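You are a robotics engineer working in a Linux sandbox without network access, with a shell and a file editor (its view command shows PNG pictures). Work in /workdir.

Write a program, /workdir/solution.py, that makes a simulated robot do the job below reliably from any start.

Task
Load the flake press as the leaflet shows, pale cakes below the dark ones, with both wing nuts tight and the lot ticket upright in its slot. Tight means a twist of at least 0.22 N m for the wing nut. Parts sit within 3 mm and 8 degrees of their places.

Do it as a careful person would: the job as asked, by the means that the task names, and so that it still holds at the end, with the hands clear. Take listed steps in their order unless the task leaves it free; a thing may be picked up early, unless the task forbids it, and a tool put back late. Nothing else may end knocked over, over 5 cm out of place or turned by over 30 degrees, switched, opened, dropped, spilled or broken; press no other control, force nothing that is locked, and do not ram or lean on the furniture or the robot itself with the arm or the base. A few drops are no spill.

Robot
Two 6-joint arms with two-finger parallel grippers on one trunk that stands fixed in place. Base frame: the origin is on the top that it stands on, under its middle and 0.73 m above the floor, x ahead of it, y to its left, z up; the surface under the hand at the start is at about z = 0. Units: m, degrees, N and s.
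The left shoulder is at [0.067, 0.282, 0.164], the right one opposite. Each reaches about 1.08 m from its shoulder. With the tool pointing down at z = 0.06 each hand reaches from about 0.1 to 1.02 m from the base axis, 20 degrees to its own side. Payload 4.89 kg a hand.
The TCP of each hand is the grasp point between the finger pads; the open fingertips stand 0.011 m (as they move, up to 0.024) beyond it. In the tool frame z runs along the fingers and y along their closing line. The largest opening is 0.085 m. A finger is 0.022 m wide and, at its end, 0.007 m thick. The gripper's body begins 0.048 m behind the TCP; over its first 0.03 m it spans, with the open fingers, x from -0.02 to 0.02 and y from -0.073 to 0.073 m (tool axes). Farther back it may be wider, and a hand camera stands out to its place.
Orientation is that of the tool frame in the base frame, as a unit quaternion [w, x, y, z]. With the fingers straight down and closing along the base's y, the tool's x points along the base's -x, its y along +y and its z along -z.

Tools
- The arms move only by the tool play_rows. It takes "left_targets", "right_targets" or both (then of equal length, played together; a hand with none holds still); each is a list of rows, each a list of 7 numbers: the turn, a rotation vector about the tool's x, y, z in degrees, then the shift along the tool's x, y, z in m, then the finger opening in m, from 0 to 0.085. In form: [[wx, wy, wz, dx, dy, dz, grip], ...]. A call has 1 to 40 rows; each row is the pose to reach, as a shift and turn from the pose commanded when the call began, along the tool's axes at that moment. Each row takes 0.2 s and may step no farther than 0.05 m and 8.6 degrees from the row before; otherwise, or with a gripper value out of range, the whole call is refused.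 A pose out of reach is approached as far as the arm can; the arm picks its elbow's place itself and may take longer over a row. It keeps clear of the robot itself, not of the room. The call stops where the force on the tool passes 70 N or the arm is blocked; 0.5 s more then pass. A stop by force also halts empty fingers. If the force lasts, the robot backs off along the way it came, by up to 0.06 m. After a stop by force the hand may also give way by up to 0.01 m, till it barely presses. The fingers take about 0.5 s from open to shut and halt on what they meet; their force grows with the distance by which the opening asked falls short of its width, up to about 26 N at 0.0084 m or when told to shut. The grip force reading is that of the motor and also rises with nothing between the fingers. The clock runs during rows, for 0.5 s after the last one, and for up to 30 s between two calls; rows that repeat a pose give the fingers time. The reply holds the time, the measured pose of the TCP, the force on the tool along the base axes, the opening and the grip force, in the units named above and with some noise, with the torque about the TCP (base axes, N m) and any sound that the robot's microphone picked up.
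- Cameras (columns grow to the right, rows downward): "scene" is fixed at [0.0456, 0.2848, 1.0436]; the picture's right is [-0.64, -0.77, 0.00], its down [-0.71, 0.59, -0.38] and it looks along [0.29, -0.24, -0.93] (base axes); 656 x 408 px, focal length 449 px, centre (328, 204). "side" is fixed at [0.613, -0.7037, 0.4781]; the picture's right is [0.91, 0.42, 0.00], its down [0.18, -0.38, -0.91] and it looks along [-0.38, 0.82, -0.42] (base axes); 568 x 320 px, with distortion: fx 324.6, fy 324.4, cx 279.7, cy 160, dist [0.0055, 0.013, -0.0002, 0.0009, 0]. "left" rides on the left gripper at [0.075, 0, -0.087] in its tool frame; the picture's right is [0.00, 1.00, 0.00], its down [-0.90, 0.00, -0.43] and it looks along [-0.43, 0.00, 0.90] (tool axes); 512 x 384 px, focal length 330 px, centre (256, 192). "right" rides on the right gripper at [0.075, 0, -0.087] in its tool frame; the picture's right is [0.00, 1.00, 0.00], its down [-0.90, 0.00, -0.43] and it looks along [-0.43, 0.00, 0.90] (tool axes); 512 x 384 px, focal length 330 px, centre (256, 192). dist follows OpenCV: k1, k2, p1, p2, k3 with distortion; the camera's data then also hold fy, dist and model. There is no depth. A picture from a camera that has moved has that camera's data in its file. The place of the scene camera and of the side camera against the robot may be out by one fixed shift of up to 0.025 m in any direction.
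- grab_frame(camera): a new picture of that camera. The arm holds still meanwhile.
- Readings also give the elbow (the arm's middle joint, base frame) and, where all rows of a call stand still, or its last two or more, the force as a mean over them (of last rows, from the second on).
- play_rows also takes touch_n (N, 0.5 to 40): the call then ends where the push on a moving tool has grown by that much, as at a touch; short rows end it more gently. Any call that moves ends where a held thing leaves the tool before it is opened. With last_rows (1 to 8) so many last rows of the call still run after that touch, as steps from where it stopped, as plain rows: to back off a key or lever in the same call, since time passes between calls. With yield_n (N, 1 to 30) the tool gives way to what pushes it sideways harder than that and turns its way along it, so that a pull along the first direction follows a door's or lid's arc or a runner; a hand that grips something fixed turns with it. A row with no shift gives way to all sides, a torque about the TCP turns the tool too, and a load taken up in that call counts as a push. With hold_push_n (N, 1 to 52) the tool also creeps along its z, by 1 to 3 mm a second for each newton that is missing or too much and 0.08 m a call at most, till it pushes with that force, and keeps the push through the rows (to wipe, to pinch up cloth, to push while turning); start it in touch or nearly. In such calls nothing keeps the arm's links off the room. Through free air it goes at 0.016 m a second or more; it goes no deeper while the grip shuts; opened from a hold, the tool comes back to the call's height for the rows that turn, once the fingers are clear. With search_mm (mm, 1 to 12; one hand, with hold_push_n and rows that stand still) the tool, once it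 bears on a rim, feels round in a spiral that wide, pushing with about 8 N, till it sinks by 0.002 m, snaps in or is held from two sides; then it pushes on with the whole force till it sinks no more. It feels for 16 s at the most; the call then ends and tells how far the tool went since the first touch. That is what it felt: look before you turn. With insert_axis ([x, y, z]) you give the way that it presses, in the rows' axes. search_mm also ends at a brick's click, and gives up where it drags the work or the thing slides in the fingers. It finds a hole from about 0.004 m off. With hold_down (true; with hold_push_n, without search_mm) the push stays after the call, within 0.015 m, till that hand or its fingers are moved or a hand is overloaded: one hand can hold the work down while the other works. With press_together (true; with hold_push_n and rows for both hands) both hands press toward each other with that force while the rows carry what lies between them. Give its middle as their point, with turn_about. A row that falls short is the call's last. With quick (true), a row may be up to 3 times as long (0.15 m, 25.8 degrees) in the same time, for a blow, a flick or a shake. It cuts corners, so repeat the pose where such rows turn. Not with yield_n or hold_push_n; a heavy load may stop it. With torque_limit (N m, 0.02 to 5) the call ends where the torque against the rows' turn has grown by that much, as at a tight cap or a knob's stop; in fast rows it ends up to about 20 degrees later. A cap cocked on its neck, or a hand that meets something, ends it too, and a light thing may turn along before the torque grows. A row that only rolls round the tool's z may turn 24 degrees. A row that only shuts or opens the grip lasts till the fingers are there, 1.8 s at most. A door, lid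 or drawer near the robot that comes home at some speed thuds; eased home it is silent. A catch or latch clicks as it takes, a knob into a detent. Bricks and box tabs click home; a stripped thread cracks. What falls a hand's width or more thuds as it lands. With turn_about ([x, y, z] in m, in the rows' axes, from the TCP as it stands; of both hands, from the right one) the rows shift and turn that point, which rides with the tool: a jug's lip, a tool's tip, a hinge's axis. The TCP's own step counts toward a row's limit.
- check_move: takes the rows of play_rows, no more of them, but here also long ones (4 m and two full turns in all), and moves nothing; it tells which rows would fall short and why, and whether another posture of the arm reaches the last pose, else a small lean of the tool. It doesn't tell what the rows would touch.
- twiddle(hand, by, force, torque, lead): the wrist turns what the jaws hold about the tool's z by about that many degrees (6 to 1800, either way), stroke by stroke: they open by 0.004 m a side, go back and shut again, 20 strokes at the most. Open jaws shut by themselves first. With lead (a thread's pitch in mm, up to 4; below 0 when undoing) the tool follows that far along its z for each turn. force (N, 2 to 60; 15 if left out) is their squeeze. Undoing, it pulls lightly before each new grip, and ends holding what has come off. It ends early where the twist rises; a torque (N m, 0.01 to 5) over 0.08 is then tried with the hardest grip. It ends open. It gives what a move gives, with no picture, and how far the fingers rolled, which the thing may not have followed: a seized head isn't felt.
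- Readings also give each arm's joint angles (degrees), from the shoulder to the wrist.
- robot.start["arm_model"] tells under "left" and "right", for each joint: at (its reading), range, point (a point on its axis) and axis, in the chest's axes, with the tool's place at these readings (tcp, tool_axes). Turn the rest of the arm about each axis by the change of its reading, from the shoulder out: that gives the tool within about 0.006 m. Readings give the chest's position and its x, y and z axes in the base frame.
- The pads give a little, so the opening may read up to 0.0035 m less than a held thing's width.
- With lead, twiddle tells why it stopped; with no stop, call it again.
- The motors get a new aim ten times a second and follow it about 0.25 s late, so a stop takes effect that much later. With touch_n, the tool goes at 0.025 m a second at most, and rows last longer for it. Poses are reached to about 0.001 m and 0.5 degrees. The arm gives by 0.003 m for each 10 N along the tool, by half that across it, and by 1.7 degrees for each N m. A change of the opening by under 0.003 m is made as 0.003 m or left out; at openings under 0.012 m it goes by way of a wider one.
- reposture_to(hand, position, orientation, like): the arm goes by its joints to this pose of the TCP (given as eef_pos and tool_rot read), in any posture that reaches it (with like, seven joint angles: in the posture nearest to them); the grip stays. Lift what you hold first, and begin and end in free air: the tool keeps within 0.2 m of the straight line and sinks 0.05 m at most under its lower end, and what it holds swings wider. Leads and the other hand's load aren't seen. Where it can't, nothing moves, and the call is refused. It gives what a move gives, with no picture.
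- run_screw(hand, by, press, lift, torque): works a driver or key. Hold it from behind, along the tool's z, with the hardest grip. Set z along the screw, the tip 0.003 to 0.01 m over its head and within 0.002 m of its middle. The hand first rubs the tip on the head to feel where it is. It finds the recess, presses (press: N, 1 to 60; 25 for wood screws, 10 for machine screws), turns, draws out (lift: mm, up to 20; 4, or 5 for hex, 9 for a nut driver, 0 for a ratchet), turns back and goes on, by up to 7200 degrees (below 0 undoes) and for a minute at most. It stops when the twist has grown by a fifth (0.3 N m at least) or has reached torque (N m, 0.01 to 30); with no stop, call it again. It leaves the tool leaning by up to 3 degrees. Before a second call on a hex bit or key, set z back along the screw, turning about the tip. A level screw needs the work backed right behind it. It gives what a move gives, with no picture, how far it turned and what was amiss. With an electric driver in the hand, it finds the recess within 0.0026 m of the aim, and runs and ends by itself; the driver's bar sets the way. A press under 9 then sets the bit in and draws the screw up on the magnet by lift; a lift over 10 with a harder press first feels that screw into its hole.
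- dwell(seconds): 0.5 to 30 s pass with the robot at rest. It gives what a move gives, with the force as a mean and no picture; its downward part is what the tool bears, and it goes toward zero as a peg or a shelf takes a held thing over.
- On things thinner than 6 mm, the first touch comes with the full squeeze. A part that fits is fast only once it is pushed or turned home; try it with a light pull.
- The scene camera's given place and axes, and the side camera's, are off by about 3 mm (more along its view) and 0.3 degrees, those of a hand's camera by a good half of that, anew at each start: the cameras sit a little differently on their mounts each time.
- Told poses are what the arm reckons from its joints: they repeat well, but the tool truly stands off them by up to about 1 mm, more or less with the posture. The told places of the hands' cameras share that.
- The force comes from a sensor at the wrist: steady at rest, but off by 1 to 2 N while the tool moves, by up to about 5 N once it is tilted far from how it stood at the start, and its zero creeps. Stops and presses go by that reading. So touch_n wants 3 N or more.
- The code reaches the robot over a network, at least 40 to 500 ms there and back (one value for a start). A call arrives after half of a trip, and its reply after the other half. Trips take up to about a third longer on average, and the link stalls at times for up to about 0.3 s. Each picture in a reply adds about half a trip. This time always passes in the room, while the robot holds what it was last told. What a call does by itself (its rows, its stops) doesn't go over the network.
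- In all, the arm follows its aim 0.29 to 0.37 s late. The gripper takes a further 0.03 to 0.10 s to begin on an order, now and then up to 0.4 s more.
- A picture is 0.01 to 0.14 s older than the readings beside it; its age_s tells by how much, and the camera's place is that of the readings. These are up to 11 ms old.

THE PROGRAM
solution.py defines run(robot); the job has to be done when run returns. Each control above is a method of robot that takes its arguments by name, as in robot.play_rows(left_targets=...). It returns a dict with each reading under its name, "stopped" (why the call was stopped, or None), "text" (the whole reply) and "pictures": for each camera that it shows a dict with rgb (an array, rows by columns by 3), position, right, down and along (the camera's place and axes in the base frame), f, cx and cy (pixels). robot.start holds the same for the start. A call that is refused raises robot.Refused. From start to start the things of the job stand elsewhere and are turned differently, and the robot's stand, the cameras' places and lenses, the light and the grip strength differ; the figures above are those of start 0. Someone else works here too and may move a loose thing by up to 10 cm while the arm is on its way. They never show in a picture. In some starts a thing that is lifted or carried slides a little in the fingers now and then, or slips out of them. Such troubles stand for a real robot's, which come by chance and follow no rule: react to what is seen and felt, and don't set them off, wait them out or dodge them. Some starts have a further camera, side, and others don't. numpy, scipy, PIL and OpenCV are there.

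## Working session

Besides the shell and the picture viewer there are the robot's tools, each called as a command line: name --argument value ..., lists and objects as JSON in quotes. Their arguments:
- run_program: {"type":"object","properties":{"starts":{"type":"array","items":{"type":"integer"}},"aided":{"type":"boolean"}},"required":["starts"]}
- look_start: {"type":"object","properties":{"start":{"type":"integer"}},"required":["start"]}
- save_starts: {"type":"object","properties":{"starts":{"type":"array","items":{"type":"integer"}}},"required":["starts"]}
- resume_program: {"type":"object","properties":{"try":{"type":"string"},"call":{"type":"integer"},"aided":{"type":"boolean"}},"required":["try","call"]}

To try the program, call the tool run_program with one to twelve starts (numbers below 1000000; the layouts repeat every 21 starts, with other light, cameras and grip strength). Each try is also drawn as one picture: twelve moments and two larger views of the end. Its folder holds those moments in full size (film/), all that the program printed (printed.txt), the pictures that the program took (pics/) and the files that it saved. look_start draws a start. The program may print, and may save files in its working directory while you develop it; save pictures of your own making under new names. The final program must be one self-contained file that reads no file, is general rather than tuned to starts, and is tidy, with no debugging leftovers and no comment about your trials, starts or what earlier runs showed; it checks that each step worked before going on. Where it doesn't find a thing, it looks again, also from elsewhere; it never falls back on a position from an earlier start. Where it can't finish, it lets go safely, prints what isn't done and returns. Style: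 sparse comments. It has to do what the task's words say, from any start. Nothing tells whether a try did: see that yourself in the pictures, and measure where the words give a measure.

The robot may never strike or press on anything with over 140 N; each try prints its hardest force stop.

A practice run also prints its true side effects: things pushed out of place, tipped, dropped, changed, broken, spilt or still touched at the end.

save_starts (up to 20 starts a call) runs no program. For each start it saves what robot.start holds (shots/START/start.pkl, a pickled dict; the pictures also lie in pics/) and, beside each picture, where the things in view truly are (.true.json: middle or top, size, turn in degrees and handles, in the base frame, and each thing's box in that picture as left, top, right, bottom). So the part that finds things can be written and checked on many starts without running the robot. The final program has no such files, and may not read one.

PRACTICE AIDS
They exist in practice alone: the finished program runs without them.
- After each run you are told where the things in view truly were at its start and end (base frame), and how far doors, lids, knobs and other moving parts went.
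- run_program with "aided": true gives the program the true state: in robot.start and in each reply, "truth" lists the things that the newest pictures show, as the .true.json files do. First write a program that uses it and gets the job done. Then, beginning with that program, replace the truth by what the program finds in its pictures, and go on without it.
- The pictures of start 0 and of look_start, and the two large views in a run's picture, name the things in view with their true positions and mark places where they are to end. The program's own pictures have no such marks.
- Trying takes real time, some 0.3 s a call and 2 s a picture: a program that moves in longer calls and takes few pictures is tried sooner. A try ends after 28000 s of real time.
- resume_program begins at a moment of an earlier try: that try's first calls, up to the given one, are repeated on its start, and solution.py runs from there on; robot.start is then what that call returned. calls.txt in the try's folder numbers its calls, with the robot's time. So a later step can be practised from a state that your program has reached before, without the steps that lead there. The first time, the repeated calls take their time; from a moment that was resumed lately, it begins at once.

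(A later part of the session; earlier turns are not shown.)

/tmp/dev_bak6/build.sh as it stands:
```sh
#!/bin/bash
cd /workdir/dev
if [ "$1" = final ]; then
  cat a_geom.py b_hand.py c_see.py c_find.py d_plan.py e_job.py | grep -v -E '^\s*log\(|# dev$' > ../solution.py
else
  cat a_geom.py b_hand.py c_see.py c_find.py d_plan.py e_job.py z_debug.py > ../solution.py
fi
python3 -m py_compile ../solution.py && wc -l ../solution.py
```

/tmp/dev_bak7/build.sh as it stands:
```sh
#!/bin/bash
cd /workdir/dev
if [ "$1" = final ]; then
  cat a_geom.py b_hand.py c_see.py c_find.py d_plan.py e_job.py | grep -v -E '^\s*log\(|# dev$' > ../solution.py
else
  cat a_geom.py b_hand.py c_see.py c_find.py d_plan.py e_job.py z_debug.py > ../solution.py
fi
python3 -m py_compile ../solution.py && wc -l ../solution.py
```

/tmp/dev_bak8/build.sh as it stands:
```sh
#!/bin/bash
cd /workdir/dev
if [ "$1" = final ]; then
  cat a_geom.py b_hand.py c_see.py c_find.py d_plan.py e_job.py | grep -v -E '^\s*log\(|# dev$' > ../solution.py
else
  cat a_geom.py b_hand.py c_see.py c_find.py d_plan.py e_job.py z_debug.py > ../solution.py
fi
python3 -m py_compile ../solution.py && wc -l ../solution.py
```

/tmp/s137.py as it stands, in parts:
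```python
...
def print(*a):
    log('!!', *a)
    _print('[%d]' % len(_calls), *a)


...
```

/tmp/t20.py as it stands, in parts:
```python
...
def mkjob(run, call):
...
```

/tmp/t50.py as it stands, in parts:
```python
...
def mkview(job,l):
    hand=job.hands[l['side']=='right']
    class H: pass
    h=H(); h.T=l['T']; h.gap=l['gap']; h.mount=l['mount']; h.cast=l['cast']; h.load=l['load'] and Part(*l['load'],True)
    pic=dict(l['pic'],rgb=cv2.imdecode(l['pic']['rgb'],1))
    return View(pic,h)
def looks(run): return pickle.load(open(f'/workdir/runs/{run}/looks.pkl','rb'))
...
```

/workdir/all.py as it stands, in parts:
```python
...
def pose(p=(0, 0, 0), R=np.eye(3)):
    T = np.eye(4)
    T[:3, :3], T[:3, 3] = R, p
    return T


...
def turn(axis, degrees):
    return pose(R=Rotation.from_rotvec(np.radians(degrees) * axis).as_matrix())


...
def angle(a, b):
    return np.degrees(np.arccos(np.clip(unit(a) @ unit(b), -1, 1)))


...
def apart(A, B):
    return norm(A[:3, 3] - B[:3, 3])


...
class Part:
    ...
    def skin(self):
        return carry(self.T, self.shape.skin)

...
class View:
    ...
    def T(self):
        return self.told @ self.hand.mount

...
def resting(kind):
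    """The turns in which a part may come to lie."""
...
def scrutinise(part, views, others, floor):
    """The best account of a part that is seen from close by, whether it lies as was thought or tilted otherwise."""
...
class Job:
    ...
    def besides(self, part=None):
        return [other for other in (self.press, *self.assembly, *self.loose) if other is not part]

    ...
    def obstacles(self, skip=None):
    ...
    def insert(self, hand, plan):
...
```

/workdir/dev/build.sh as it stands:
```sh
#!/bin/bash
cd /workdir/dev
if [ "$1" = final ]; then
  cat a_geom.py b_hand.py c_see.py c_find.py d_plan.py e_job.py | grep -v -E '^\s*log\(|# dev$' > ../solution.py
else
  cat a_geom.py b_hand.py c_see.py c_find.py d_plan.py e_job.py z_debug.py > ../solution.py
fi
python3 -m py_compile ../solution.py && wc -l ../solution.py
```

View /tmp/m.png

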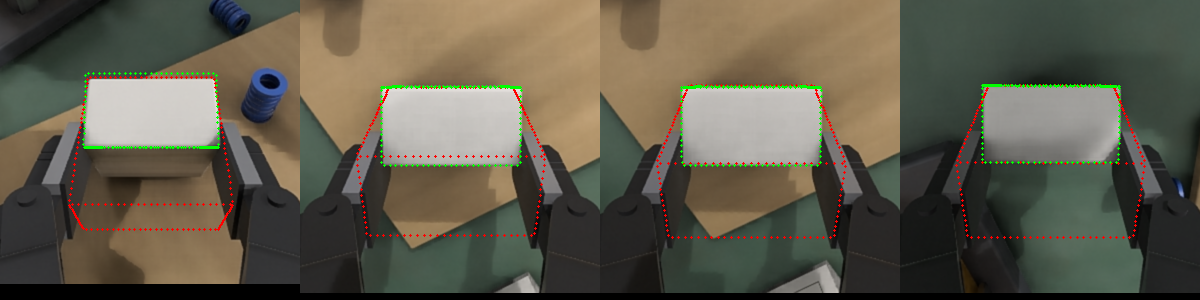

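```bash
cat > /tmp/t53.py <<'E'
import sys; sys.path.insert(0,'/tmp')
from t50 import *
import glob,time,os
rng=np.random.default_rng(int(sys.argv[2]))
def same(a,b):
    d=norm(a.skin[::7,None]-b.skin[None],axis=2).min(1).max()
    return d
n=bad=0; tmax=0
for d in sorted(glob.glob('/workdir/runs/'+sys.argv[1])):
    run=os.path.basename(d); L=looks(run); job,_=mkjob(run,30)
    for i,l in enumerate(L):
        if l['tag']!='fetch': continue
        ins=[]
        for k in range(i-1,i-4,-1):
            if L[k]['tag']=='inspect': ins.insert(0,L[k])
            else: break
        if len(ins)<2: continue
        ref=Part(*l['part'])
        job.press=Part('press',l['press']); job.seated=dict(l['seated']); job.stands=l['stands']; job.boards=l['boards']
        job.loose=[Part(*p) for p in l['loose'] if apart(p[1],ref.T)>1e-6]
        others=job.besides(); floor=job.obstacles().floor
        views=[mkview(job,x) for x in ins]
        R=resting(ref.kind); R=R[rng.integers(len(R))]
        if ref.kind=='yoke bar': R=pose(R=ref.T[:3,:3])@turn(X,rng.choice([0,90]))@turn(Z,rng.normal()*3)
        bad_guess=Part(ref.kind,pose(ref.T[:3,3]+rng.uniform(-1,1,3)*0.01)@R)
        for name,gs in (('logged',Part(*ins[0]['part'])),('bad',bad_guess)):
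            t=time.time(); s=scrutinise(gs,views,others,floor); tmax=max(tmax,time.time()-t)
            n+=1
            if same(s,ref)>0.0032 or s.score<0.5:
                bad+=1; print(run,l['call'],ref.kind,name,round(same(s,ref)*1000,1),round(s.score,2),(s.T[:3,3]*1000).round(),round(angle(s.T[:3,2],Z)),(ref.T[:3,3]*1000).round(),round(angle(ref.T[:3,2],Z)),flush=True)
print(n,bad,tmax)
E
cd /workdir/dev; export OMP_NUM_THREADS=1 OPENBLAS_NUM_THREADS=1; (timeout 560 python3 /tmp/t53.py '051_start315[0-6]' 1 > /tmp/o1.txt 2>&1 &  timeout 560 python3 /tmp/t53.py '051_start31[5-8][3789]' 2 > /tmp/o2.txt 2>&1; wait); cat /tmp/o1.txt /tmp/o2.txt
```

```text
051_start3154 410 die spring bad 3.2 0.78 [327. 188.   9.] 89 [327. 188.  10.] 85
172 1 2.279468059539795
051_start3157 328 follower block logged 25.7 0.84 [443. 213.  22.] 20 [433. 212.  38.] 83
051_start3157 328 follower block bad 25.7 0.84 [443. 213.  22.] 20 [433. 212.  38.] 83
158 2 2.158257007598877
```

```bash
cd /workdir/dev; /tmp/lg 051_start3159 535 680 200 | grep -v "press \|survey" | head -30; echo; /tmp/lg 051_start3156 300 400 200 | grep -v "press \|survey" | head -24; echo;  /tmp/lg 051_start3180 570 660 200 | grep -v "press \|survey" | head -22; grep -h "SOUND\|STOP" /workdir/runs/051*/log.txt | cut -c1-150 | sort | uniq -c | sort -rn | head
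```

```text
[535]   run down 1980 <[218.9, 25.0, 150.3] yaw -158.7 tilt 179.7> [-0.0, -0.0, -0.0]
[538] == wing nut None
[547]   inspect 3 <[180.1, -173.3, 9.1] yaw -91.7 tilt 90.8> 0.8673
[551]   levelled <[174.3, -173.2, 34.3] yaw 178.5 tilt 180.0> [-0.4, 0.7, 0.5]
[552] == wing nut None
[561]   inspect 3 <[180.1, -178.9, 8.9] yaw -91.8 tilt 91.5> 0.8785
[561]   grasp 37.73 <[174.3, -178.6, 23.7] yaw 177.7 tilt 180.0> 0.03883
[565]   pre-grasp [0.2, -0.2, 0.0] 0.07392 0.834
[567]   ground [-0.3, 0.3, 3.8] [-0.2, 0.6, 0.7]
[573]   gripped 0.0385 40.7 [0.1, 0.2, -0.8]
[574] == wing nut wing nut
[574]   staging 37.36 <[254.0, -138.0, 24.2] yaw -78.8 tilt 23.5> <[263.4, -132.6, 34.7] yaw -150.0 tilt 112.0>
[577]   hold [0.0, 1.5, -0.2] [-0.1, 0.0, -0.7] (1.527 1.53) 1.848
[579]   STOP stopped in row 7 (right hand): the held thing left the tool; the commanded pose is now the measured one
[579] !! Setback: the wing nut has slipped out of the fingers.
[605] == wing nut None
[625]   inspect 3 <[282.7, -123.5, 21.5] yaw 29.9 tilt 0.0> 0.827
[625]   grasp 1.335 <[282.7, -123.5, 36.9] yaw -150.1 tilt 180.0> 0.018
[629]   pre-grasp [0.1, 0.1, 0.0] 0.7579 0.8189
[634]   gripped 0.018 42.6 [0.4, 0.1, 0.4]
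[635] == wing nut wing nut
[639]   hold [0.0, -0.2, 0.1] [0.0, 0.0, -1.8] (1.362 1.362) 3.226
[642]   lowered 0.3103 3.111 [-0.3, 1.2, 0.6] [-0.2, 0.5]
[645]   thread 303.3 0.1534 0.1534

[311]   inspect 3 <[399.8, -300.2, 17.0] yaw 89.8 tilt 0.0> 0.8639
[311]   grasp 4.288 <[399.8, -282.2, 36.9] yaw 89.8 tilt 180.0> 0.028
[315]   pre-grasp [-0.6, -0.2, 0.0] 0.02599 0.8354
[321]   gripped 0.0279 39.9 [0.3, 0.4, 0.2]
[322] == yoke bar yoke bar
[324]   STOP stopped in row 6 (right hand): the held thing left the tool; the commanded pose is now the measured one
[324]   SOUND heard: thud
[324] !! Setback: the yoke bar has slipped out of the fingers.
[348]   seated? yoke bar 0 [-0.2, -1.1, -3.2] 7.678 0.001349
[348] == yoke bar None
[368]   inspect 3 <[399.6, -300.0, 17.0] yaw 89.6 tilt 0.0> 0.8453
[368]   grasp 4.294 <[399.7, -282.0, 36.9] yaw 89.6 tilt 180.0> 0.028
[372]   pre-grasp [-0.6, -0.0, 0.0] 0.06221 0.8371
[378]   gripped 0.0279 39.8 [-0.0, -0.2, 0.7]
[379] == yoke bar yoke bar
[383]   hold [0.0, 1.3, 0.1] [0.1, 0.0, 1.9] (1.516 1.557) 5.586
[383] == yoke bar yoke bar
[386]   hold [-0.0, 0.2, -0.0] [0.6, 0.0, 0.6] (1.53 1.575) 2.318
[389]   lowered 0.8978 48.02 [0.0, 0.3, -0.9] [0.7, 0.4]
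[392]   seated? yoke bar 0 [0.4, -0.2, 0.4] 0.1543 0.8216
[392] == die spring None

[583]   run down 1980 <[220.9, 26.0, 149.5] yaw -159.2 tilt 179.9> [-0.0, -0.2, 0.0]
[586] == wing nut None
[595]   inspect 3 <[180.1, -171.6, 9.0] yaw -91.8 tilt 90.8> 0.868
[599]   levelled <[174.7, -171.1, 34.1] yaw 178.6 tilt 179.9> [-0.7, 0.4, 1.0]
[600] == wing nut None
[609]   inspect 3 <[179.9, -173.8, 8.9] yaw -91.6 tilt 91.0> 0.8674
[609]   grasp 37.3 <[174.1, -173.7, 23.5] yaw 178.5 tilt 180.0> 0.04014
[613]   pre-grasp [0.5, -0.0, 0.0] 0.2337 0.8452
[615]   ground [0.0, -0.1, 4.0] [-0.8, 0.1, 0.5]
[621]   gripped 0.0399 30.4 [0.2, -0.0, -1.0]
[622] == wing nut wing nut
[622]   staging 36.93 <[254.0, -129.0, 24.2] yaw -52.6 tilt 23.0> <[263.0, -123.8, 34.5] yaw -150.0 tilt 112.0>
[625]   hold [-0.1, 1.0, 0.2] [-0.1, 0.0, -2.0] (1.497 1.51) 3.877
[627]   down [-0.2, 0.4, 0.0]
[629] == wing nut None
[638]   inspect 3 <[257.9, -126.5, 21.5] yaw -52.3 tilt 0.0> 0.798
[638]   grasp 2.184 <[257.9, -126.5, 36.9] yaw 127.7 tilt 180.0> 0.018
[642]   pre-grasp [0.3, -0.2, 0.0] 0.6686 0.8225
[647]   gripped 0.0179 32 [-0.0, -0.2, -0.3]
[648] == wing nut wing nut
[652]   hold [-0.0, -0.9, 0.1] [0.1, 0.0, 0.0] (1.421 1.44) 0.7333
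[655]   lowered 0.6297 3.133 [-1.0, 0.0, 0.3] [-0.8, -0.1]
      2 [355]   STOP stopped in row 2 (right hand): it sank and bears again, or is held from two sides; the commanded pose is now the measured one
      1 [644]   STOP stopped in row 2 (right hand): it sank and bears again, or is held from two sides; the commanded pose is now the measured one
      1 [634]   STOP stopped in row 2 (right hand): it sank and bears again, or is held from two sides; the commanded pose is now the measured one
      1 [595]   STOP stopped in row 2 (right hand): it sank and bears again, or is held from two sides; the commanded pose is now the measured one
      1 [579]   STOP stopped in row 7 (right hand): the held thing left the tool; the commanded pose is now the measured one
      1 [557]   STOP stopped in row 2 (right hand): it sank and bears again, or is held from two sides; the commanded pose is now the measured one
      1 [517]   STOP stopped in row 2 (right hand): it sank and bears again, or is held from two sides; the commanded pose is now the measured one
      1 [491]   STOP stopped in row 2 (right hand): it sank and bears again, or is held from two sides; the commanded pose is now the measured one
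      1 [404]   STOP stopped in row 2 (right hand): it sank and bears again, or is held from two sides; the commanded pose is now the measured one
      1 [324]   STOP stopped in row 6 (right hand): the held thing left the tool; the commanded pose is now the measured one
```

```bash
cd /workdir/dev; ./build.sh
```

```text
1771 ../solution.py
```

run_program --starts '[3157,3152,3153,3160,3161,3162,3165,3166,3167,3168,3170,3178]'

```text
start 3157: the program ran to its end; ended at 1531 s after 926 calls; force stops 0; side effects: none; picture: runs/052_start3157/film.png
truly, at the start (base frame, m): press bed middle [0.327, 0.074, 0.065], turned 20.0 degrees; pale leaf cake middle [0.205, 0.394, 0.019], turned -30.0 degrees; dark leaf cake middle [0.3, 0.38, 0.019], turned 158.0 degrees; parting plate middle [0.312, -0.085, 0.023], turned -90.0 degrees; follower block middle [0.415, 0.37, 0.025], turned -58.0 degrees; die spring middle [0.244, 0.187, 0.009], turned 0.0 degrees; pale leaf cake middle [0.206, 0.276, 0.019], turned -12.0 degrees; dark leaf cake middle [0.338, 0.273, 0.019], turned -88.0 degrees; parting plate middle [0.312, -0.17, 0.023], turned -90.0 degrees; follower block middle [0.444, 0.212, 0.021], turned 0.0 degrees; die spring middle [0.285, 0.264, 0.024], turned -21.0 degrees; yoke bar middle [0.4, -0.15, 0.017], turned -90.0 degrees; lot ticket middle [0.315, -0.235, 0.036], turned 180.0 degrees; wing nut middle [0.217, -0.086, 0.022], turned -130.0 degrees; wing nut middle [0.254, -0.242, 0.022], turned -89.0 degrees; flake press leaflet middle [0.595, 0.057, 0.133], turned -87.0 degrees
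truly, at the end (base frame, m): press bed middle [0.327, 0.074, 0.065], turned 20.0 degrees; pale leaf cake middle [0.361, 0.085, 0.026], turned -160.0 degrees; dark leaf cake middle [0.361, 0.087, 0.047], turned 110.0 degrees; parting plate middle [0.294, 0.062, 0.036], turned -70.0 degrees; follower block middle [0.361, 0.087, 0.069], turned -70.0 degrees; die spring middle [0.244, 0.044, 0.108], turned 32.0 degrees; pale leaf cake middle [0.294, 0.062, 0.026], turned 20.0 degrees; dark leaf cake middle [0.294, 0.061, 0.047], turned -70.0 degrees; parting plate middle [0.361, 0.087, 0.036], turned -160.0 degrees; follower block middle [0.294, 0.061, 0.069], turned 20.0 degrees; die spring middle [0.411, 0.104, 0.108], turned -37.0 degrees; yoke bar middle [0.328, 0.075, 0.089], turned -160.0 degrees; lot ticket middle [0.34, 0.038, 0.043], turned 20.0 degrees; wing nut middle [0.411, 0.104, 0.131], turned 9.0 degrees; wing nut middle [0.244, 0.043, 0.131], turned 137.0 degrees; filter flannel middle [0.425, -0.403, 0.02], its own corners [[0.413, -0.408, 0.001], [0.348, -0.49, 0.01], [0.378, -0.491, 0.041], [0.548, -0.341, 0.001]], 26% lying open
[514] Setback: the wing nut has slipped out of the fingers.
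[849] Setback: the lot ticket has slipped out of the fingers.
[926] The press is loaded.

start 3152: the program ran to its end; ended at 1242 s after 799 calls; force stops 0; side effects: none; picture: runs/052_start3152/film.png
truly, at the start (base frame, m): press bed middle [0.335, -0.021, 0.065], turned 32.0 degrees; pale leaf cake middle [0.233, 0.319, 0.019], turned 114.0 degrees; dark leaf cake middle [0.315, 0.3, 0.019], turned -95.0 degrees; parting plate middle [0.312, -0.185, 0.023], turned -90.0 degrees; follower block middle [0.397, 0.3, 0.025], turned -90.0 degrees; die spring middle [0.22, 0.122, 0.024], turned -151.0 degrees; pale leaf cake middle [0.222, 0.218, 0.019], turned -118.0 degrees; dark leaf cake middle [0.315, 0.215, 0.019], turned -85.0 degrees; parting plate middle [0.312, -0.27, 0.023], turned -90.0 degrees; follower block middle [0.428, 0.223, 0.025], turned 167.0 degrees; die spring middle [0.386, 0.133, 0.024], turned 3.0 degrees; yoke bar middle [0.4, -0.25, 0.017], turned -90.0 degrees; lot ticket middle [0.315, -0.335, 0.036], turned 180.0 degrees; wing nut middle [0.21, -0.205, 0.022], turned 175.0 degrees; wing nut middle [0.215, -0.249, 0.022], turned 53.0 degrees; flake press leaflet middle [0.61, -0.024, 0.133], turned -92.0 degrees
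truly, at the end (base frame, m): press bed middle [0.335, -0.021, 0.065], turned 32.0 degrees; pale leaf cake middle [0.305, -0.04, 0.026], turned -148.0 degrees; dark leaf cake middle [0.366, -0.002, 0.047], turned -58.0 degrees; parting plate middle [0.305, -0.039, 0.036], turned -58.0 degrees; follower block middle [0.366, -0.002, 0.069], turned -149.0 degrees; die spring middle [0.411, 0.026, 0.108], turned -147.0 degrees; pale leaf cake middle [0.365, -0.003, 0.026], turned 122.0 degrees; dark leaf cake middle [0.305, -0.04, 0.047], turned -58.0 degrees; parting plate middle [0.366, -0.002, 0.036], turned -148.0 degrees; follower block middle [0.305, -0.04, 0.069], turned -148.0 degrees; die spring middle [0.26, -0.068, 0.108], turned -33.0 degrees; yoke bar middle [0.335, -0.02, 0.089], turned -148.0 degrees; lot ticket middle [0.355, -0.053, 0.043], turned -148.0 degrees; wing nut middle [0.411, 0.025, 0.131], turned -15.0 degrees; wing nut middle [0.26, -0.068, 0.131], turned 100.0 degrees; filter flannel middle [0.425, -0.503, 0.02], its own corners [[0.413, -0.508, 0.001], [0.348, -0.59, 0.01], [0.378, -0.591, 0.041], [0.547, -0.441, 0.001]], 26% lying open
[799] The press is loaded.

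start 3153: the program ran to its end; ended at 1581 s after 841 calls; force stops 0; side effects: none; picture: runs/052_start3153/film.png
truly, at the start (base frame, m): press bed middle [0.275, -0.016, 0.065], turned 157.0 degrees; pale leaf cake middle [0.205, 0.318, 0.019], turned -15.0 degrees; dark leaf cake middle [0.315, 0.3, 0.019], turned -95.0 degrees; parting plate middle [0.312, -0.185, 0.023], turned -90.0 degrees; follower block middle [0.397, 0.3, 0.025], turned -90.0 degrees; die spring middle [0.326, 0.152, 0.024], turned 75.0 degrees; pale leaf cake middle [0.202, 0.164, 0.019], turned 135.0 degrees; dark leaf cake middle [0.315, 0.215, 0.019], turned -85.0 degrees; parting plate middle [0.312, -0.27, 0.023], turned -90.0 degrees; follower block middle [0.397, 0.215, 0.025], turned -90.0 degrees; die spring middle [0.217, 0.231, 0.024], turned 151.0 degrees; yoke bar middle [0.4, -0.25, 0.017], turned -90.0 degrees; lot ticket middle [0.315, -0.335, 0.036], turned 180.0 degrees; wing nut middle [0.233, -0.19, 0.022], turned 90.0 degrees; wing nut middle [0.237, -0.322, 0.022], turned -39.0 degrees; flake press leaflet middle [0.594, 0.049, 0.133], turned -85.0 degrees
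truly, at the end (base frame, m): press bed middle [0.275, -0.016, 0.065], turned 157.0 degrees; pale leaf cake middle [0.242, -0.002, 0.026], turned -23.0 degrees; dark leaf cake middle [0.308, -0.031, 0.047], turned -113.0 degrees; parting plate middle [0.241, -0.002, 0.036], turned -113.0 degrees; follower block middle [0.308, -0.031, 0.069], turned -113.0 degrees; die spring middle [0.192, 0.018, 0.108], turned 46.0 degrees; pale leaf cake middle [0.308, -0.03, 0.026], turned -23.0 degrees; dark leaf cake middle [0.242, -0.002, 0.047], turned -113.0 degrees; parting plate middle [0.308, -0.029, 0.036], turned 158.0 degrees; follower block middle [0.242, -0.003, 0.069], turned -113.0 degrees; die spring middle [0.357, -0.052, 0.108], turned 132.0 degrees; yoke bar middle [0.275, -0.017, 0.089], turned 157.0 degrees; lot ticket middle [0.289, 0.019, 0.043], turned 157.0 degrees; wing nut middle [0.193, 0.018, 0.131], turned 175.0 degrees; wing nut middle [0.357, -0.05, 0.131], turned 109.0 degrees; filter flannel middle [0.425, -0.503, 0.02], its own corners [[0.413, -0.508, 0.001], [0.348, -0.59, 0.01], [0.378, -0.591, 0.041], [0.547, -0.441, 0.001]], 26% lying open
[342] Setback: the yoke bar has been moved.
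[841] The press is loaded.

start 3160: the program ran to its end; ended at 1275 s after 789 calls; force stops 0; side effects: none; picture: runs/052_start3160/film.png
truly, at the start (base frame, m): press bed middle [0.288, -0.028, 0.065], turned 19.0 degrees; pale leaf cake middle [0.215, 0.316, 0.019], turned 152.0 degrees; dark leaf cake middle [0.306, 0.308, 0.019], turned -89.0 degrees; parting plate middle [0.308, -0.179, 0.023], turned -88.0 degrees; follower block middle [0.383, 0.342, 0.025], turned 74.0 degrees; die spring middle [0.328, 0.171, 0.024], turned 31.0 degrees; pale leaf cake middle [0.211, 0.155, 0.019], turned 50.0 degrees; dark leaf cake middle [0.314, 0.224, 0.019], turned -79.0 degrees; parting plate middle [0.311, -0.264, 0.023], turned -88.0 degrees; follower block middle [0.425, 0.25, 0.025], turned 161.0 degrees; die spring middle [0.413, 0.162, 0.024], turned -155.0 degrees; yoke bar middle [0.398, -0.241, 0.017], turned -88.0 degrees; lot ticket middle [0.317, -0.329, 0.036], turned -178.0 degrees; wing nut middle [0.238, -0.21, 0.022], turned -130.0 degrees; wing nut middle [0.234, -0.321, 0.022], turned -51.0 degrees; flake press leaflet middle [0.584, -0.083, 0.133], turned -88.0 degrees
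truly, at the end (base frame, m): press bed middle [0.288, -0.029, 0.065], turned 19.0 degrees; pale leaf cake middle [0.255, -0.04, 0.026], turned -161.0 degrees; dark leaf cake middle [0.322, -0.017, 0.047], turned -71.0 degrees; parting plate middle [0.254, -0.04, 0.036], turned -71.0 degrees; follower block middle [0.322, -0.017, 0.069], turned 109.0 degrees; die spring middle [0.372, 0.0, 0.108], turned 12.0 degrees; pale leaf cake middle [0.322, -0.017, 0.026], turned -71.0 degrees; dark leaf cake middle [0.255, -0.04, 0.047], turned 19.0 degrees; parting plate middle [0.323, -0.017, 0.036], turned -161.0 degrees; follower block middle [0.254, -0.04, 0.069], turned -161.0 degrees; die spring middle [0.204, -0.058, 0.108], turned 165.0 degrees; yoke bar middle [0.288, -0.028, 0.089], turned -161.0 degrees; lot ticket middle [0.301, -0.064, 0.043], turned -161.0 degrees; wing nut middle [0.372, 0.0, 0.131], turned -13.0 degrees; wing nut middle [0.204, -0.058, 0.131], turned 100.0 degrees; filter flannel middle [0.425, -0.503, 0.02], its own corners [[0.413, -0.508, 0.001], [0.348, -0.59, 0.01], [0.378, -0.591, 0.041], [0.547, -0.441, 0.001]], 26% lying open
[789] The press is loaded.

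start 3161: the program ran to its end; ended at 1245 s after 799 calls; force stops 0; side effects: none; picture: runs/052_start3161/film.png
truly, at the start (base frame, m): press bed middle [0.273, -0.006, 0.065], turned -160.0 degrees; pale leaf cake middle [0.202, 0.296, 0.019], turned -34.0 degrees; dark leaf cake middle [0.315, 0.3, 0.019], turned -95.0 degrees; parting plate middle [0.319, -0.183, 0.023], turned -93.0 degrees; follower block middle [0.397, 0.3, 0.025], turned -90.0 degrees; die spring middle [0.427, 0.127, 0.024], turned -127.0 degrees; pale leaf cake middle [0.203, 0.135, 0.019], turned -67.0 degrees; dark leaf cake middle [0.285, 0.21, 0.019], turned 88.0 degrees; parting plate middle [0.314, -0.268, 0.023], turned -93.0 degrees; follower block middle [0.393, 0.187, 0.025], turned -67.0 degrees; die spring middle [0.333, 0.153, 0.024], turned -31.0 degrees; yoke bar middle [0.403, -0.253, 0.017], turned -93.0 degrees; lot ticket middle [0.314, -0.333, 0.036], turned 177.0 degrees; wing nut middle [0.24, -0.184, 0.022], turned 87.0 degrees; wing nut middle [0.229, -0.26, 0.022], turned 73.0 degrees; fittings board middle [0.318, -0.248, 0.012], turned -93.0 degrees
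truly, at the end (base frame, m): press bed middle [0.274, -0.007, 0.065], turned -161.0 degrees; pale leaf cake middle [0.239, -0.019, 0.026], turned 19.0 degrees; dark leaf cake middle [0.309, 0.004, 0.047], turned -71.0 degrees; parting plate middle [0.241, -0.019, 0.036], turned -71.0 degrees; follower block middle [0.309, 0.004, 0.069], turned -71.0 degrees; die spring middle [0.19, -0.037, 0.107], turned -158.0 degrees; pale leaf cake middle [0.309, 0.004, 0.026], turned -161.0 degrees; dark leaf cake middle [0.24, -0.019, 0.047], turned 109.0 degrees; parting plate middle [0.309, 0.004, 0.036], turned -161.0 degrees; follower block middle [0.241, -0.019, 0.069], turned -71.0 degrees; die spring middle [0.359, 0.021, 0.108], turned -54.0 degrees; yoke bar middle [0.275, -0.008, 0.089], turned -161.0 degrees; lot ticket middle [0.262, 0.028, 0.043], turned -161.0 degrees; wing nut middle [0.358, 0.022, 0.131], turned 156.0 degrees; wing nut middle [0.19, -0.036, 0.131], turned 98.0 degrees; filter flannel middle [0.425, -0.503, 0.02], its own corners [[0.413, -0.508, 0.001], [0.348, -0.59, 0.01], [0.378, -0.591, 0.041], [0.547, -0.441, 0.001]], 26% lying open
[799] The press is loaded.

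start 3162: the program ran to its end; ended at 1537 s after 798 calls; force stops 0; side effects: none; picture: runs/052_start3162/film.png
truly, at the start (base frame, m): press bed middle [0.281, 0.114, 0.065], turned -1.0 degrees; pale leaf cake middle [0.217, 0.391, 0.019], turned 51.0 degrees; dark leaf cake middle [0.322, 0.411, 0.019], turned -41.0 degrees; parting plate middle [0.303, -0.091, 0.023], turned -88.0 degrees; follower block middle [0.408, 0.296, 0.025], turned 67.0 degrees; die spring middle [0.256, 0.212, 0.024], turned -175.0 degrees; pale leaf cake middle [0.214, 0.282, 0.019], turned 138.0 degrees; dark leaf cake middle [0.322, 0.325, 0.019], turned -59.0 degrees; parting plate middle [0.306, -0.176, 0.023], turned -88.0 degrees; follower block middle [0.412, 0.211, 0.025], turned 0.0 degrees; die spring middle [0.303, 0.216, 0.024], turned 82.0 degrees; yoke bar middle [0.393, -0.152, 0.017], turned -88.0 degrees; lot ticket middle [0.312, -0.241, 0.036], turned -178.0 degrees; wing nut middle [0.198, -0.101, 0.022], turned -97.0 degrees; wing nut middle [0.217, -0.162, 0.022], turned -161.0 degrees; flake press leaflet middle [0.586, 0.041, 0.133], turned -95.0 degrees
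truly, at the end (base frame, m): press bed middle [0.281, 0.113, 0.065], turned -1.0 degrees; pale leaf cake middle [0.245, 0.114, 0.026], turned 89.0 degrees; dark leaf cake middle [0.317, 0.113, 0.047], turned -91.0 degrees; parting plate middle [0.245, 0.114, 0.036], turned -90.0 degrees; follower block middle [0.318, 0.114, 0.069], turned 89.0 degrees; die spring middle [0.37, 0.113, 0.108], turned 168.0 degrees; pale leaf cake middle [0.317, 0.113, 0.026], turned 89.0 degrees; dark leaf cake middle [0.245, 0.114, 0.047], turned -90.0 degrees; parting plate middle [0.317, 0.114, 0.036], turned 179.0 degrees; follower block middle [0.245, 0.114, 0.069], turned -1.0 degrees; die spring middle [0.192, 0.115, 0.108], turned 46.0 degrees; yoke bar middle [0.28, 0.113, 0.089], turned 179.0 degrees; lot ticket middle [0.281, 0.076, 0.043], turned 179.0 degrees; wing nut middle [0.37, 0.112, 0.131], turned 13.0 degrees; wing nut middle [0.192, 0.114, 0.131], turned -93.0 degrees; filter flannel middle [0.425, -0.403, 0.02], its own corners [[0.413, -0.408, 0.001], [0.348, -0.49, 0.01], [0.378, -0.491, 0.041], [0.547, -0.341, 0.001]], 26% lying open
[798] The press is loaded.

start 3165: the program ran to its end; ended at 1278 s after 748 calls; force stops 0; side effects: none; picture: runs/052_start3165/film.png
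truly, at the start (base frame, m): press bed middle [0.322, 0.049, 0.065], turned 22.0 degrees; pale leaf cake middle [0.216, 0.341, 0.019], turned -41.0 degrees; dark leaf cake middle [0.32, 0.385, 0.019], turned -178.0 degrees; parting plate middle [0.307, -0.135, 0.023], turned -88.0 degrees; follower block middle [0.398, 0.353, 0.025], turned -90.0 degrees; die spring middle [0.317, 0.218, 0.024], turned -97.0 degrees; pale leaf cake middle [0.246, 0.262, 0.019], turned -11.0 degrees; dark leaf cake middle [0.316, 0.268, 0.019], turned -85.0 degrees; parting plate middle [0.31, -0.22, 0.023], turned -88.0 degrees; follower block middle [0.398, 0.268, 0.025], turned -90.0 degrees; die spring middle [0.398, 0.211, 0.024], turned 34.0 degrees; yoke bar middle [0.397, -0.198, 0.017], turned -88.0 degrees; lot ticket middle [0.315, -0.285, 0.036], turned -178.0 degrees; wing nut middle [0.231, -0.165, 0.022], turned -112.0 degrees; wing nut middle [0.255, -0.227, 0.022], turned -110.0 degrees; flake press leaflet middle [0.604, 0.139, 0.133], turned -93.0 degrees
truly, at the end (base frame, m): press bed middle [0.322, 0.049, 0.065], turned 22.0 degrees; pale leaf cake middle [0.289, 0.036, 0.026], turned 22.0 degrees; dark leaf cake middle [0.355, 0.062, 0.047], turned -159.0 degrees; parting plate middle [0.288, 0.036, 0.036], turned -68.0 degrees; follower block middle [0.356, 0.063, 0.069], turned -68.0 degrees; die spring middle [0.404, 0.082, 0.108], turned -111.0 degrees; pale leaf cake middle [0.355, 0.062, 0.026], turned -158.0 degrees; dark leaf cake middle [0.288, 0.035, 0.047], turned 22.0 degrees; parting plate middle [0.354, 0.063, 0.036], turned -158.0 degrees; follower block middle [0.288, 0.035, 0.069], turned 22.0 degrees; die spring middle [0.238,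 0.016, 0.108], turned -5.0 degrees; yoke bar middle [0.321, 0.05, 0.089], turned -158.0 degrees; lot ticket middle [0.335, 0.015, 0.043], turned -158.0 degrees; wing nut middle [0.404, 0.083, 0.131], turned 16.0 degrees; wing nut middle [0.239, 0.016, 0.131], turned -96.0 degrees; filter flannel middle [0.425, -0.453, 0.02], its own corners [[0.413, -0.458, 0.001], [0.348, -0.54, 0.01], [0.378, -0.541, 0.041], [0.548, -0.391, 0.001]], 26% lying open
[748] The press is loaded.

start 3166: the program ran to its end; ended at 1786 s after 857 calls; force stops 0; side effects: none; picture: runs/052_start3166/film.png
truly, at the start (base frame, m): press bed middle [0.351, 0.095, 0.065], turned 30.0 degrees; pale leaf cake middle [0.204, 0.388, 0.019], turned 49.0 degrees; dark leaf cake middle [0.284, 0.415, 0.019], turned 90.0 degrees; parting plate middle [0.308, -0.083, 0.023], turned -83.0 degrees; follower block middle [0.397, 0.4, 0.025], turned -90.0 degrees; die spring middle [0.4, 0.227, 0.024], turned 89.0 degrees; pale leaf cake middle [0.194, 0.244, 0.017], turned 23.0 degrees; dark leaf cake middle [0.315, 0.315, 0.019], turned -85.0 degrees; parting plate middle [0.318, -0.168, 0.023], turned -83.0 degrees; follower block middle [0.397, 0.315, 0.025], turned -90.0 degrees; die spring middle [0.316, 0.246, 0.024], turned 44.0 degrees; yoke bar middle [0.403, -0.137, 0.017], turned -83.0 degrees; lot ticket middle [0.329, -0.232, 0.036], turned -173.0 degrees; wing nut middle [0.215, -0.127, 0.022], turned -38.0 degrees; wing nut middle [0.243, -0.241, 0.022], turned -142.0 degrees; flake press leaflet middle [0.617, 0.046, 0.133], turned -90.0 degrees
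truly, at the end (base frame, m): press bed middle [0.351, 0.096, 0.065], turned 29.0 degrees; pale leaf cake middle [0.319, 0.078, 0.026], turned 119.0 degrees; dark leaf cake middle [0.382, 0.114, 0.047], turned 119.0 degrees; parting plate middle [0.32, 0.079, 0.036], turned -61.0 degrees; follower block middle [0.382, 0.113, 0.069], turned -60.0 degrees; die spring middle [0.273, 0.052, 0.108], turned 59.0 degrees; pale leaf cake middle [0.382, 0.113, 0.026], turned -61.0 degrees; dark leaf cake middle [0.319, 0.078, 0.047], turned -61.0 degrees; parting plate middle [0.382, 0.114, 0.036], turned -151.0 degrees; follower block middle [0.32, 0.078, 0.069], turned -61.0 degrees; die spring middle [0.427, 0.139, 0.108], turned 33.0 degrees; yoke bar middle [0.35, 0.096, 0.089], turned -151.0 degrees; lot ticket middle [0.369, 0.063, 0.043], turned -151.0 degrees; wing nut middle [0.273, 0.052, 0.131], turned 89.0 degrees; wing nut middle [0.428, 0.139, 0.131], turned -7.0 degrees; filter flannel middle [0.425, -0.403, 0.02], its own corners [[0.413, -0.408, 0.001], [0.348, -0.49, 0.01], [0.378, -0.491, 0.041], [0.548, -0.341, 0.001]], 26% lying open
[181] Setback: the parting plate has slipped out of the fingers.
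[857] The press is loaded.

start 3167: the program ran to its end; ended at 1477 s after 894 calls; force stops 0; side effects: wj muslin was pushed out of place; picture: runs/052_start3167/film.png
truly, at the start (base frame, m): press bed middle [0.294, -0.014, 0.065], turned 168.0 degrees; pale leaf cake middle [0.208, 0.338, 0.019], turned 96.0 degrees; dark leaf cake middle [0.315, 0.302, 0.019], turned -100.0 degrees; parting plate middle [0.308, -0.193, 0.023], turned -86.0 degrees; follower block middle [0.388, 0.198, 0.025], turned 168.0 degrees; die spring middle [0.288, 0.162, 0.024], turned 128.0 degrees; pale leaf cake middle [0.232, 0.262, 0.019], turned -105.0 degrees; dark leaf cake middle [0.308, 0.217, 0.019], turned -90.0 degrees; parting plate middle [0.314, -0.278, 0.023], turned -86.0 degrees; follower block middle [0.427, 0.1, 0.021], turned 77.0 degrees; die spring middle [0.201, 0.145, 0.024], turned 51.0 degrees; yoke bar middle [0.4, -0.252, 0.017], turned -86.0 degrees; lot ticket middle [0.322, -0.343, 0.036], turned -176.0 degrees; wing nut middle [0.239, -0.24, 0.022], turned -104.0 degrees; wing nut middle [0.253, -0.342, 0.022], turned 146.0 degrees; flake press leaflet middle [0.581, -0.06, 0.133], turned -88.0 degrees
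truly, at the end (base frame, m): press bed middle [0.294, -0.014, 0.065], turned 167.0 degrees; pale leaf cake middle [0.329, -0.022, 0.026], turned 78.0 degrees; dark leaf cake middle [0.33, -0.023, 0.047], turned -102.0 degrees; parting plate middle [0.259, -0.007, 0.036], turned -103.0 degrees; follower block middle [0.259, -0.007, 0.069], turned 167.0 degrees; die spring middle [0.382, -0.035, 0.108], turned 118.0 degrees; pale leaf cake middle [0.259, -0.007, 0.026], turned -102.0 degrees; dark leaf cake middle [0.259, -0.006, 0.047], turned -103.0 degrees; parting plate middle [0.329, -0.022, 0.036], turned -13.0 degrees; follower block middle [0.33, -0.023, 0.069], turned 77.0 degrees; die spring middle [0.208, 0.005, 0.108], turned 38.0 degrees; yoke bar middle [0.294, -0.015, 0.089], turned 167.0 degrees; lot ticket middle [0.303, 0.022, 0.043], turned 167.0 degrees; wing nut middle [0.207, 0.005, 0.131], turned -9.0 degrees; wing nut middle [0.381, -0.034, 0.131], turned -43.0 degrees; filter flannel middle [0.425, -0.503, 0.02], its own corners [[0.413, -0.508, 0.001], [0.348, -0.59, 0.01], [0.378, -0.591, 0.041], [0.547, -0.441, 0.001]], 26% lying open
[58] Setback: the pale cake has slipped out of the fingers.
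[333] Setback: the follower block has been moved.
[894] The press is loaded.

start 3168: the program ran to its end; ended at 1789 s after 949 calls; force stops 0; side effects: none; picture: runs/052_start3168/film.png
truly, at the start (base frame, m): press bed middle [0.319, 0.088, 0.065], turned 3.0 degrees; pale leaf cake middle [0.223, 0.422, 0.019], turned -90.0 degrees; dark leaf cake middle [0.301, 0.452, 0.019], turned -8.0 degrees; parting plate middle [0.314, -0.037, 0.023], turned -94.0 degrees; follower block middle [0.397, 0.45, 0.025], turned -90.0 degrees; die spring middle [0.272, 0.265, 0.024], turned 178.0 degrees; pale leaf cake middle [0.195, 0.313, 0.018], turned 137.0 degrees; dark leaf cake middle [0.315, 0.365, 0.019], turned -85.0 degrees; parting plate middle [0.308, -0.121, 0.023], turned -94.0 degrees; follower block middle [0.428, 0.314, 0.025], turned -41.0 degrees; die spring middle [0.365, 0.287, 0.024], turned 90.0 degrees; yoke bar middle [0.404, -0.117, 0.017], turned -72.0 degrees; lot ticket middle [0.306, -0.186, 0.036], turned 176.0 degrees; wing nut middle [0.231, -0.131, 0.022], turned 124.0 degrees; wing nut middle [0.213, -0.184, 0.022], turned -47.0 degrees; flake press leaflet middle [0.612, 0.111, 0.133], turned -90.0 degrees
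truly, at the end (base frame, m): press bed middle [0.319, 0.088, 0.065], turned 3.0 degrees; pale leaf cake middle [0.356, 0.09, 0.026], turned 93.0 degrees; dark leaf cake middle [0.284, 0.087, 0.047], turned -87.0 degrees; parting plate middle [0.282, 0.087, 0.036], turned -177.0 degrees; follower block middle [0.356, 0.09, 0.069], turned -87.0 degrees; die spring middle [0.408, 0.093, 0.108], turned 154.0 degrees; pale leaf cake middle [0.284, 0.087, 0.026], turned -87.0 degrees; dark leaf cake middle [0.355, 0.09, 0.047], turned -87.0 degrees; parting plate middle [0.355, 0.091, 0.036], turned -177.0 degrees; follower block middle [0.283, 0.087, 0.069], turned -87.0 degrees; die spring middle [0.231, 0.084, 0.108], turned 40.0 degrees; yoke bar middle [0.319, 0.089, 0.089], turned -177.0 degrees; lot ticket middle [0.321, 0.051, 0.043], turned -177.0 degrees; wing nut middle [0.23, 0.084, 0.131], turned 113.0 degrees; wing nut middle [0.408, 0.093, 0.131], turned -170.0 degrees; filter flannel middle [0.425, -0.353, 0.02], its own corners [[0.413, -0.358, 0.001], [0.348, -0.44, 0.01], [0.378, -0.441, 0.041], [0.548, -0.291, 0.001]], 26% lying open
[213] Setback: the parting plate has slipped out of the fingers.
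[472] Setback: the yoke bar has slipped out of the fingers.
[949] The press is loaded.

start 3170: the program ran to its end; ended at 1517 s after 852 calls; force stops 0; side effects: none; picture: runs/052_start3170/film.png
truly, at the start (base frame, m): press bed middle [0.355, -0.043, 0.065], turned 17.0 degrees; pale leaf cake middle [0.233, 0.3, 0.019], turned -95.0 degrees; dark leaf cake middle [0.202, 0.113, 0.019], turned -77.0 degrees; parting plate middle [0.312, -0.185, 0.023], turned -90.0 degrees; follower block middle [0.397, 0.3, 0.025], turned -90.0 degrees; die spring middle [0.292, 0.128, 0.024], turned -77.0 degrees; pale leaf cake middle [0.233, 0.215, 0.019], turned -85.0 degrees; dark leaf cake middle [0.309, 0.307, 0.019], turned 66.0 degrees; parting plate middle [0.312, -0.27, 0.023], turned -90.0 degrees; follower block middle [0.414, 0.221, 0.025], turned -167.0 degrees; die spring middle [0.367, 0.155, 0.024], turned 57.0 degrees; yoke bar middle [0.412, -0.286, 0.017], turned -99.0 degrees; lot ticket middle [0.315, -0.335, 0.036], turned 180.0 degrees; wing nut middle [0.233, -0.19, 0.022], turned 90.0 degrees; wing nut middle [0.251, -0.282, 0.022], turned -38.0 degrees; flake press leaflet middle [0.608, 0.013, 0.133], turned -92.0 degrees
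truly, at the end (base frame, m): press bed middle [0.355, -0.043, 0.065], turned 17.0 degrees; pale leaf cake middle [0.321, -0.053, 0.026], turned -73.0 degrees; dark leaf cake middle [0.321, -0.054, 0.047], turned 17.0 degrees; parting plate middle [0.321, -0.054, 0.036], turned -163.0 degrees; follower block middle [0.389, -0.033, 0.069], turned -73.0 degrees; die spring middle [0.441, -0.017, 0.108], turned -69.0 degrees; pale leaf cake middle [0.39, -0.032, 0.026], turned 107.0 degrees; dark leaf cake middle [0.389, -0.033, 0.047], turned 107.0 degrees; parting plate middle [0.39, -0.033, 0.036], turned -163.0 degrees; follower block middle [0.32, -0.054, 0.069], turned -163.0 degrees; die spring middle [0.27, -0.069, 0.108], turned 14.0 degrees; yoke bar middle [0.355, -0.043, 0.089], turned -163.0 degrees; lot ticket middle [0.366, -0.079, 0.043], turned -163.0 degrees; wing nut middle [0.27, -0.069, 0.131], turned 94.0 degrees; wing nut middle [0.44, -0.017, 0.131], turned 0.0 degrees; filter flannel middle [0.425, -0.503, 0.02], its own corners [[0.413, -0.508, 0.001], [0.348, -0.59, 0.01], [0.378, -0.591, 0.041], [0.547, -0.441, 0.001]], 26% lying open
[182] Setback: the parting plate has slipped out of the fingers.
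[852] The press is loaded.

start 3178: the program ran to its end; ended at 1529 s after 916 calls; force stops 0; side effects: none; picture: runs/052_start3178/film.png
truly, at the start (base frame, m): press bed middle [0.327, 0.074, 0.065], turned 20.0 degrees; pale leaf cake middle [0.205, 0.394, 0.019], turned -30.0 degrees; dark leaf cake middle [0.3, 0.38, 0.019], turned 158.0 degrees; parting plate middle [0.312, -0.085, 0.023], turned -90.0 degrees; follower block middle [0.415, 0.37, 0.025], turned -58.0 degrees; die spring middle [0.244, 0.187, 0.009], turned 0.0 degrees; pale leaf cake middle [0.206, 0.276, 0.019], turned -12.0 degrees; dark leaf cake middle [0.338, 0.273, 0.019], turned -88.0 degrees; parting plate middle [0.312, -0.17, 0.023], turned -90.0 degrees; follower block middle [0.444, 0.212, 0.021], turned 0.0 degrees; die spring middle [0.285, 0.264, 0.024], turned -21.0 degrees; yoke bar middle [0.4, -0.15, 0.017], turned -90.0 degrees; lot ticket middle [0.315, -0.235, 0.036], turned 180.0 degrees; wing nut middle [0.217, -0.086, 0.022], turned -130.0 degrees; wing nut middle [0.254, -0.242, 0.022], turned -89.0 degrees; flake press leaflet middle [0.595, 0.057, 0.133], turned -87.0 degrees
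truly, at the end (base frame, m): press bed middle [0.327, 0.074, 0.065], turned 20.0 degrees; pale leaf cake middle [0.36, 0.087, 0.026], turned -160.0 degrees; dark leaf cake middle [0.361, 0.086, 0.047], turned 110.0 degrees; parting plate middle [0.294, 0.062, 0.036], turned -70.0 degrees; follower block middle [0.361, 0.087, 0.069], turned -70.0 degrees; die spring middle [0.243, 0.044, 0.108], turned -119.0 degrees; pale leaf cake middle [0.293, 0.061, 0.026], turned 20.0 degrees; dark leaf cake middle [0.294, 0.061, 0.047], turned -70.0 degrees; parting plate middle [0.361, 0.087, 0.036], turned -160.0 degrees; follower block middle [0.294, 0.061, 0.069], turned 20.0 degrees; die spring middle [0.411, 0.105, 0.108], turned -46.0 degrees; yoke bar middle [0.327, 0.075, 0.089], turned -160.0 degrees; lot ticket middle [0.34, 0.039, 0.043], turned -159.0 degrees; wing nut middle [0.41, 0.105, 0.131], turned 8.0 degrees; wing nut middle [0.244, 0.043, 0.131], turned 105.0 degrees; filter flannel middle [0.425, -0.403, 0.02], its own corners [[0.413, -0.408, 0.001], [0.348, -0.49, 0.01], [0.378, -0.491, 0.041], [0.548, -0.341, 0.001]], 26% lying open
[432] Setback: the die spring is not where it was seen.
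[916] The press is loaded.
```

```bash
cd /workdir/dev; /tmp/lg 052_start3167 0 420 200 | grep -v "press \|seated" | cut -c1-190 | head -70; ls /workdir/runs/052_start3167/film
```

```text
[25] survey ((pale cake <[206.9, 338.3, 19.0] yaw 6.2 tilt 0.0> 0.852) (pale cake <[230.2, 261.6, 19.0] yaw -15.0 tilt 0.0> 0.832) (parting plate <[307.9, -193.7, 22.5] yaw 3.9 tilt 0.0> 0.9
[25] == pale cake None
[45]   inspect 3 <[208.1, 338.1, 19.0] yaw 6.2 tilt 0.0> 0.8455
[45]   grasp 39.36 <[214.8, 338.8, 37.6] yaw 6.2 tilt 160.0> 0.05
[49]   pre-grasp [-0.3, -0.0, -0.0] 0.1582 0.6931
[55]   gripped 0.05 23.4 [0.1, -0.4, 0.3]
[56] == pale cake pale cake
[56]   staging 4 <[443.0, 393.0, 8.0] yaw -180.0 tilt 0.0> <[436.2, 393.0, 26.9] yaw -180.0 tilt 160.0>
[58]   STOP stopped in row 6 (left hand): the held thing left the tool; the commanded pose is now the measured one
[58] !! Setback: the pale cake has slipped out of the fingers.
[83] survey ((pale cake <[231.6, 262.0, 19.0] yaw -15.0 tilt 0.0> 0.8277) (pale cake <[231.0, 372.4, 13.9] yaw 84.9 tilt 13.3> 0.8157) (parting plate <[308.1, -193.3, 22.5] yaw 3.7 tilt 0.0>
[83] == pale cake None
[103]   inspect 3 <[230.7, 371.9, 14.0] yaw 84.9 tilt 13.1> 0.791
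[103]   grasp 31.2 <[237.4, 375.6, 32.2] yaw 170.6 tilt 157.3> 0.05
[107]   pre-grasp [0.4, -0.2, -0.0] 0.03085 0.6056
[113]   gripped 0.05 23.5 [0.4, 0.2, 0.3]
[114] == pale cake pale cake
[114]   staging 4 <[443.0, 393.0, 8.0] yaw 90.0 tilt 0.0> <[450.1, 393.0, 26.9] yaw -180.0 tilt 160.0>
[117]   hold [-0.1, 1.4, 0.1] [-1.0, 0.0, 0.7] (1.361 1.542) 2.14
[119]   down [0.5, -0.3, 0.7]
[121] == pale cake None
[130]   inspect 3 <[445.6, 392.5, 8.0] yaw 88.6 tilt 0.0> 0.741
[130]   grasp 2.175 <[445.6, 392.5, 24.1] yaw 178.6 tilt 180.0> 0.05
[134]   pre-grasp [1.4, 0.3, -0.0] 0.6244 0.7012
[140]   gripped 0.0504 23.6 [0.0, 0.0, 0.5]
[141] == pale cake pale cake
[144]   hold [-0.1, 1.9, 0.4] [-2.3, 0.0, 0.3] (1.451 1.482) 6.919
[144] == pale cake pale cake
[147]   hold [-0.1, 0.7, 0.4] [-0.3, 0.0, -0.2] (1.436 1.454) 1.802
[150]   lowered 1.009 41.38 [1.6, 0.1, -0.7] [0.4, -0.2]
[153] == pale cake None
[162]   inspect 3 <[232.0, 261.4, 19.0] yaw -15.0 tilt 0.0> 0.8475
[162]   grasp 19.87 <[233.4, 261.0, 36.0] yaw 165.0 tilt 175.0> 0.05
[166]   pre-grasp [0.0, -0.1, -0.0] 0.03247 0.6887
[172]   gripped 0.05 23.9 [-0.1, -0.3, 0.6]
[173] == pale cake pale cake
[176]   hold [0.1, -0.4, -0.1] [-1.3, 0.0, 1.7] (1.592 1.616) 1.369
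[179]   lowered 1.215 41.63 [0.7, -0.4, -0.1] [0.2, 0.3]
[182] == parting plate None
[202]   inspect 3 <[314.2, -278.5, 22.5] yaw 94.0 tilt 0.0> 0.9606
[202]   grasp 1.951 <[314.2, -278.5, 38.6] yaw 94.0 tilt 180.0> 0.05
[206]   pre-grasp [-0.1, -0.0, -0.0] 0.04594 0.8333
[212]   gripped 0.05 23.4 [0.2, -0.1, 0.1]
[213] == parting plate parting plate
[216]   hold [0.0, 0.1, -0.0] [-0.3, 0.0, 0.4] (1.19 1.19) 0.3964
[219]   lowered 1.703 29.01 [-0.3, 0.0, 1.1] [-0.2, 0.2]
[222] == parting plate None
[231]   inspect 3 <[308.2, -193.8, 22.5] yaw 3.9 tilt 0.0> 0.9629
[231]   grasp 1.376 <[308.2, -193.8, 38.6] yaw -176.1 tilt 180.0> 0.05
[235]   pre-grasp [0.1, 0.1, -0.0] 0.255 0.8978
[241]   gripped 0.05 23.8 [0.1, -0.2, 0.0]
[242] == parting plate parting plate
[245]   hold [-0.0, 0.3, 0.1] [-1.0, 0.0, 0.4] (1.617 1.619) 2.055
[248]   lowered 1.593 29 [-0.2, 0.2, 1.0] [0.0, 0.1]
[251] == dark cake None
[271]   inspect 3 <[315.9, 301.2, 19.0] yaw -10.0 tilt 0.0> 0.7363
[271]   grasp 0.7912 <[315.9, 301.2, 34.1] yaw 170.0 tilt 180.0> 0.05
[275]   pre-grasp [0.2, -0.1, -0.0] 0.09521 0.624
[281]   gripped 0.05 23.7 [0.3, 0.2, 0.1]
[282] == dark cake dark cake
[285]   hold [-0.1, -0.3, 0.0] [-1.2, 0.0, 1.2] (1.416 1.425) 1.588
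[288]   lowered 0.3007 24.02 [0.6, -0.5, 0.6] [-0.0, -0.2]
[291] == dark cake None
[300]   inspect 3 <[308.4, 216.4, 19.0] yaw 0.1 tilt 0.0> 0.7116
[300]   grasp 0.9016 <[308.4, 216.4, 34.1] yaw -179.9 tilt 180.0> 0.05
[304]   pre-grasp [0.3, -0.0, -0.0] 0.07754 0.6326
[310]   gripped 0.05 23.3 [0.8, -0.3, 0.0]
[311] == dark cake dark cake
[314]   hold [0.1, 0.7, -0.0] [-1.3, 0.0, 0.9] (1.395 1.422) 2.636
[317]   lowered -0.0107 24.01 [0.4, -0.8, 0.0] [0.2, 0.2]
00_0s.png
01_62s.png
02_104s.png
03_172s.png
04_243s.png
05_338s.png
06_522s.png
07_733s.png
08_958s.png
09_1119s.png
10_1309s.png
11_1477s.png
```

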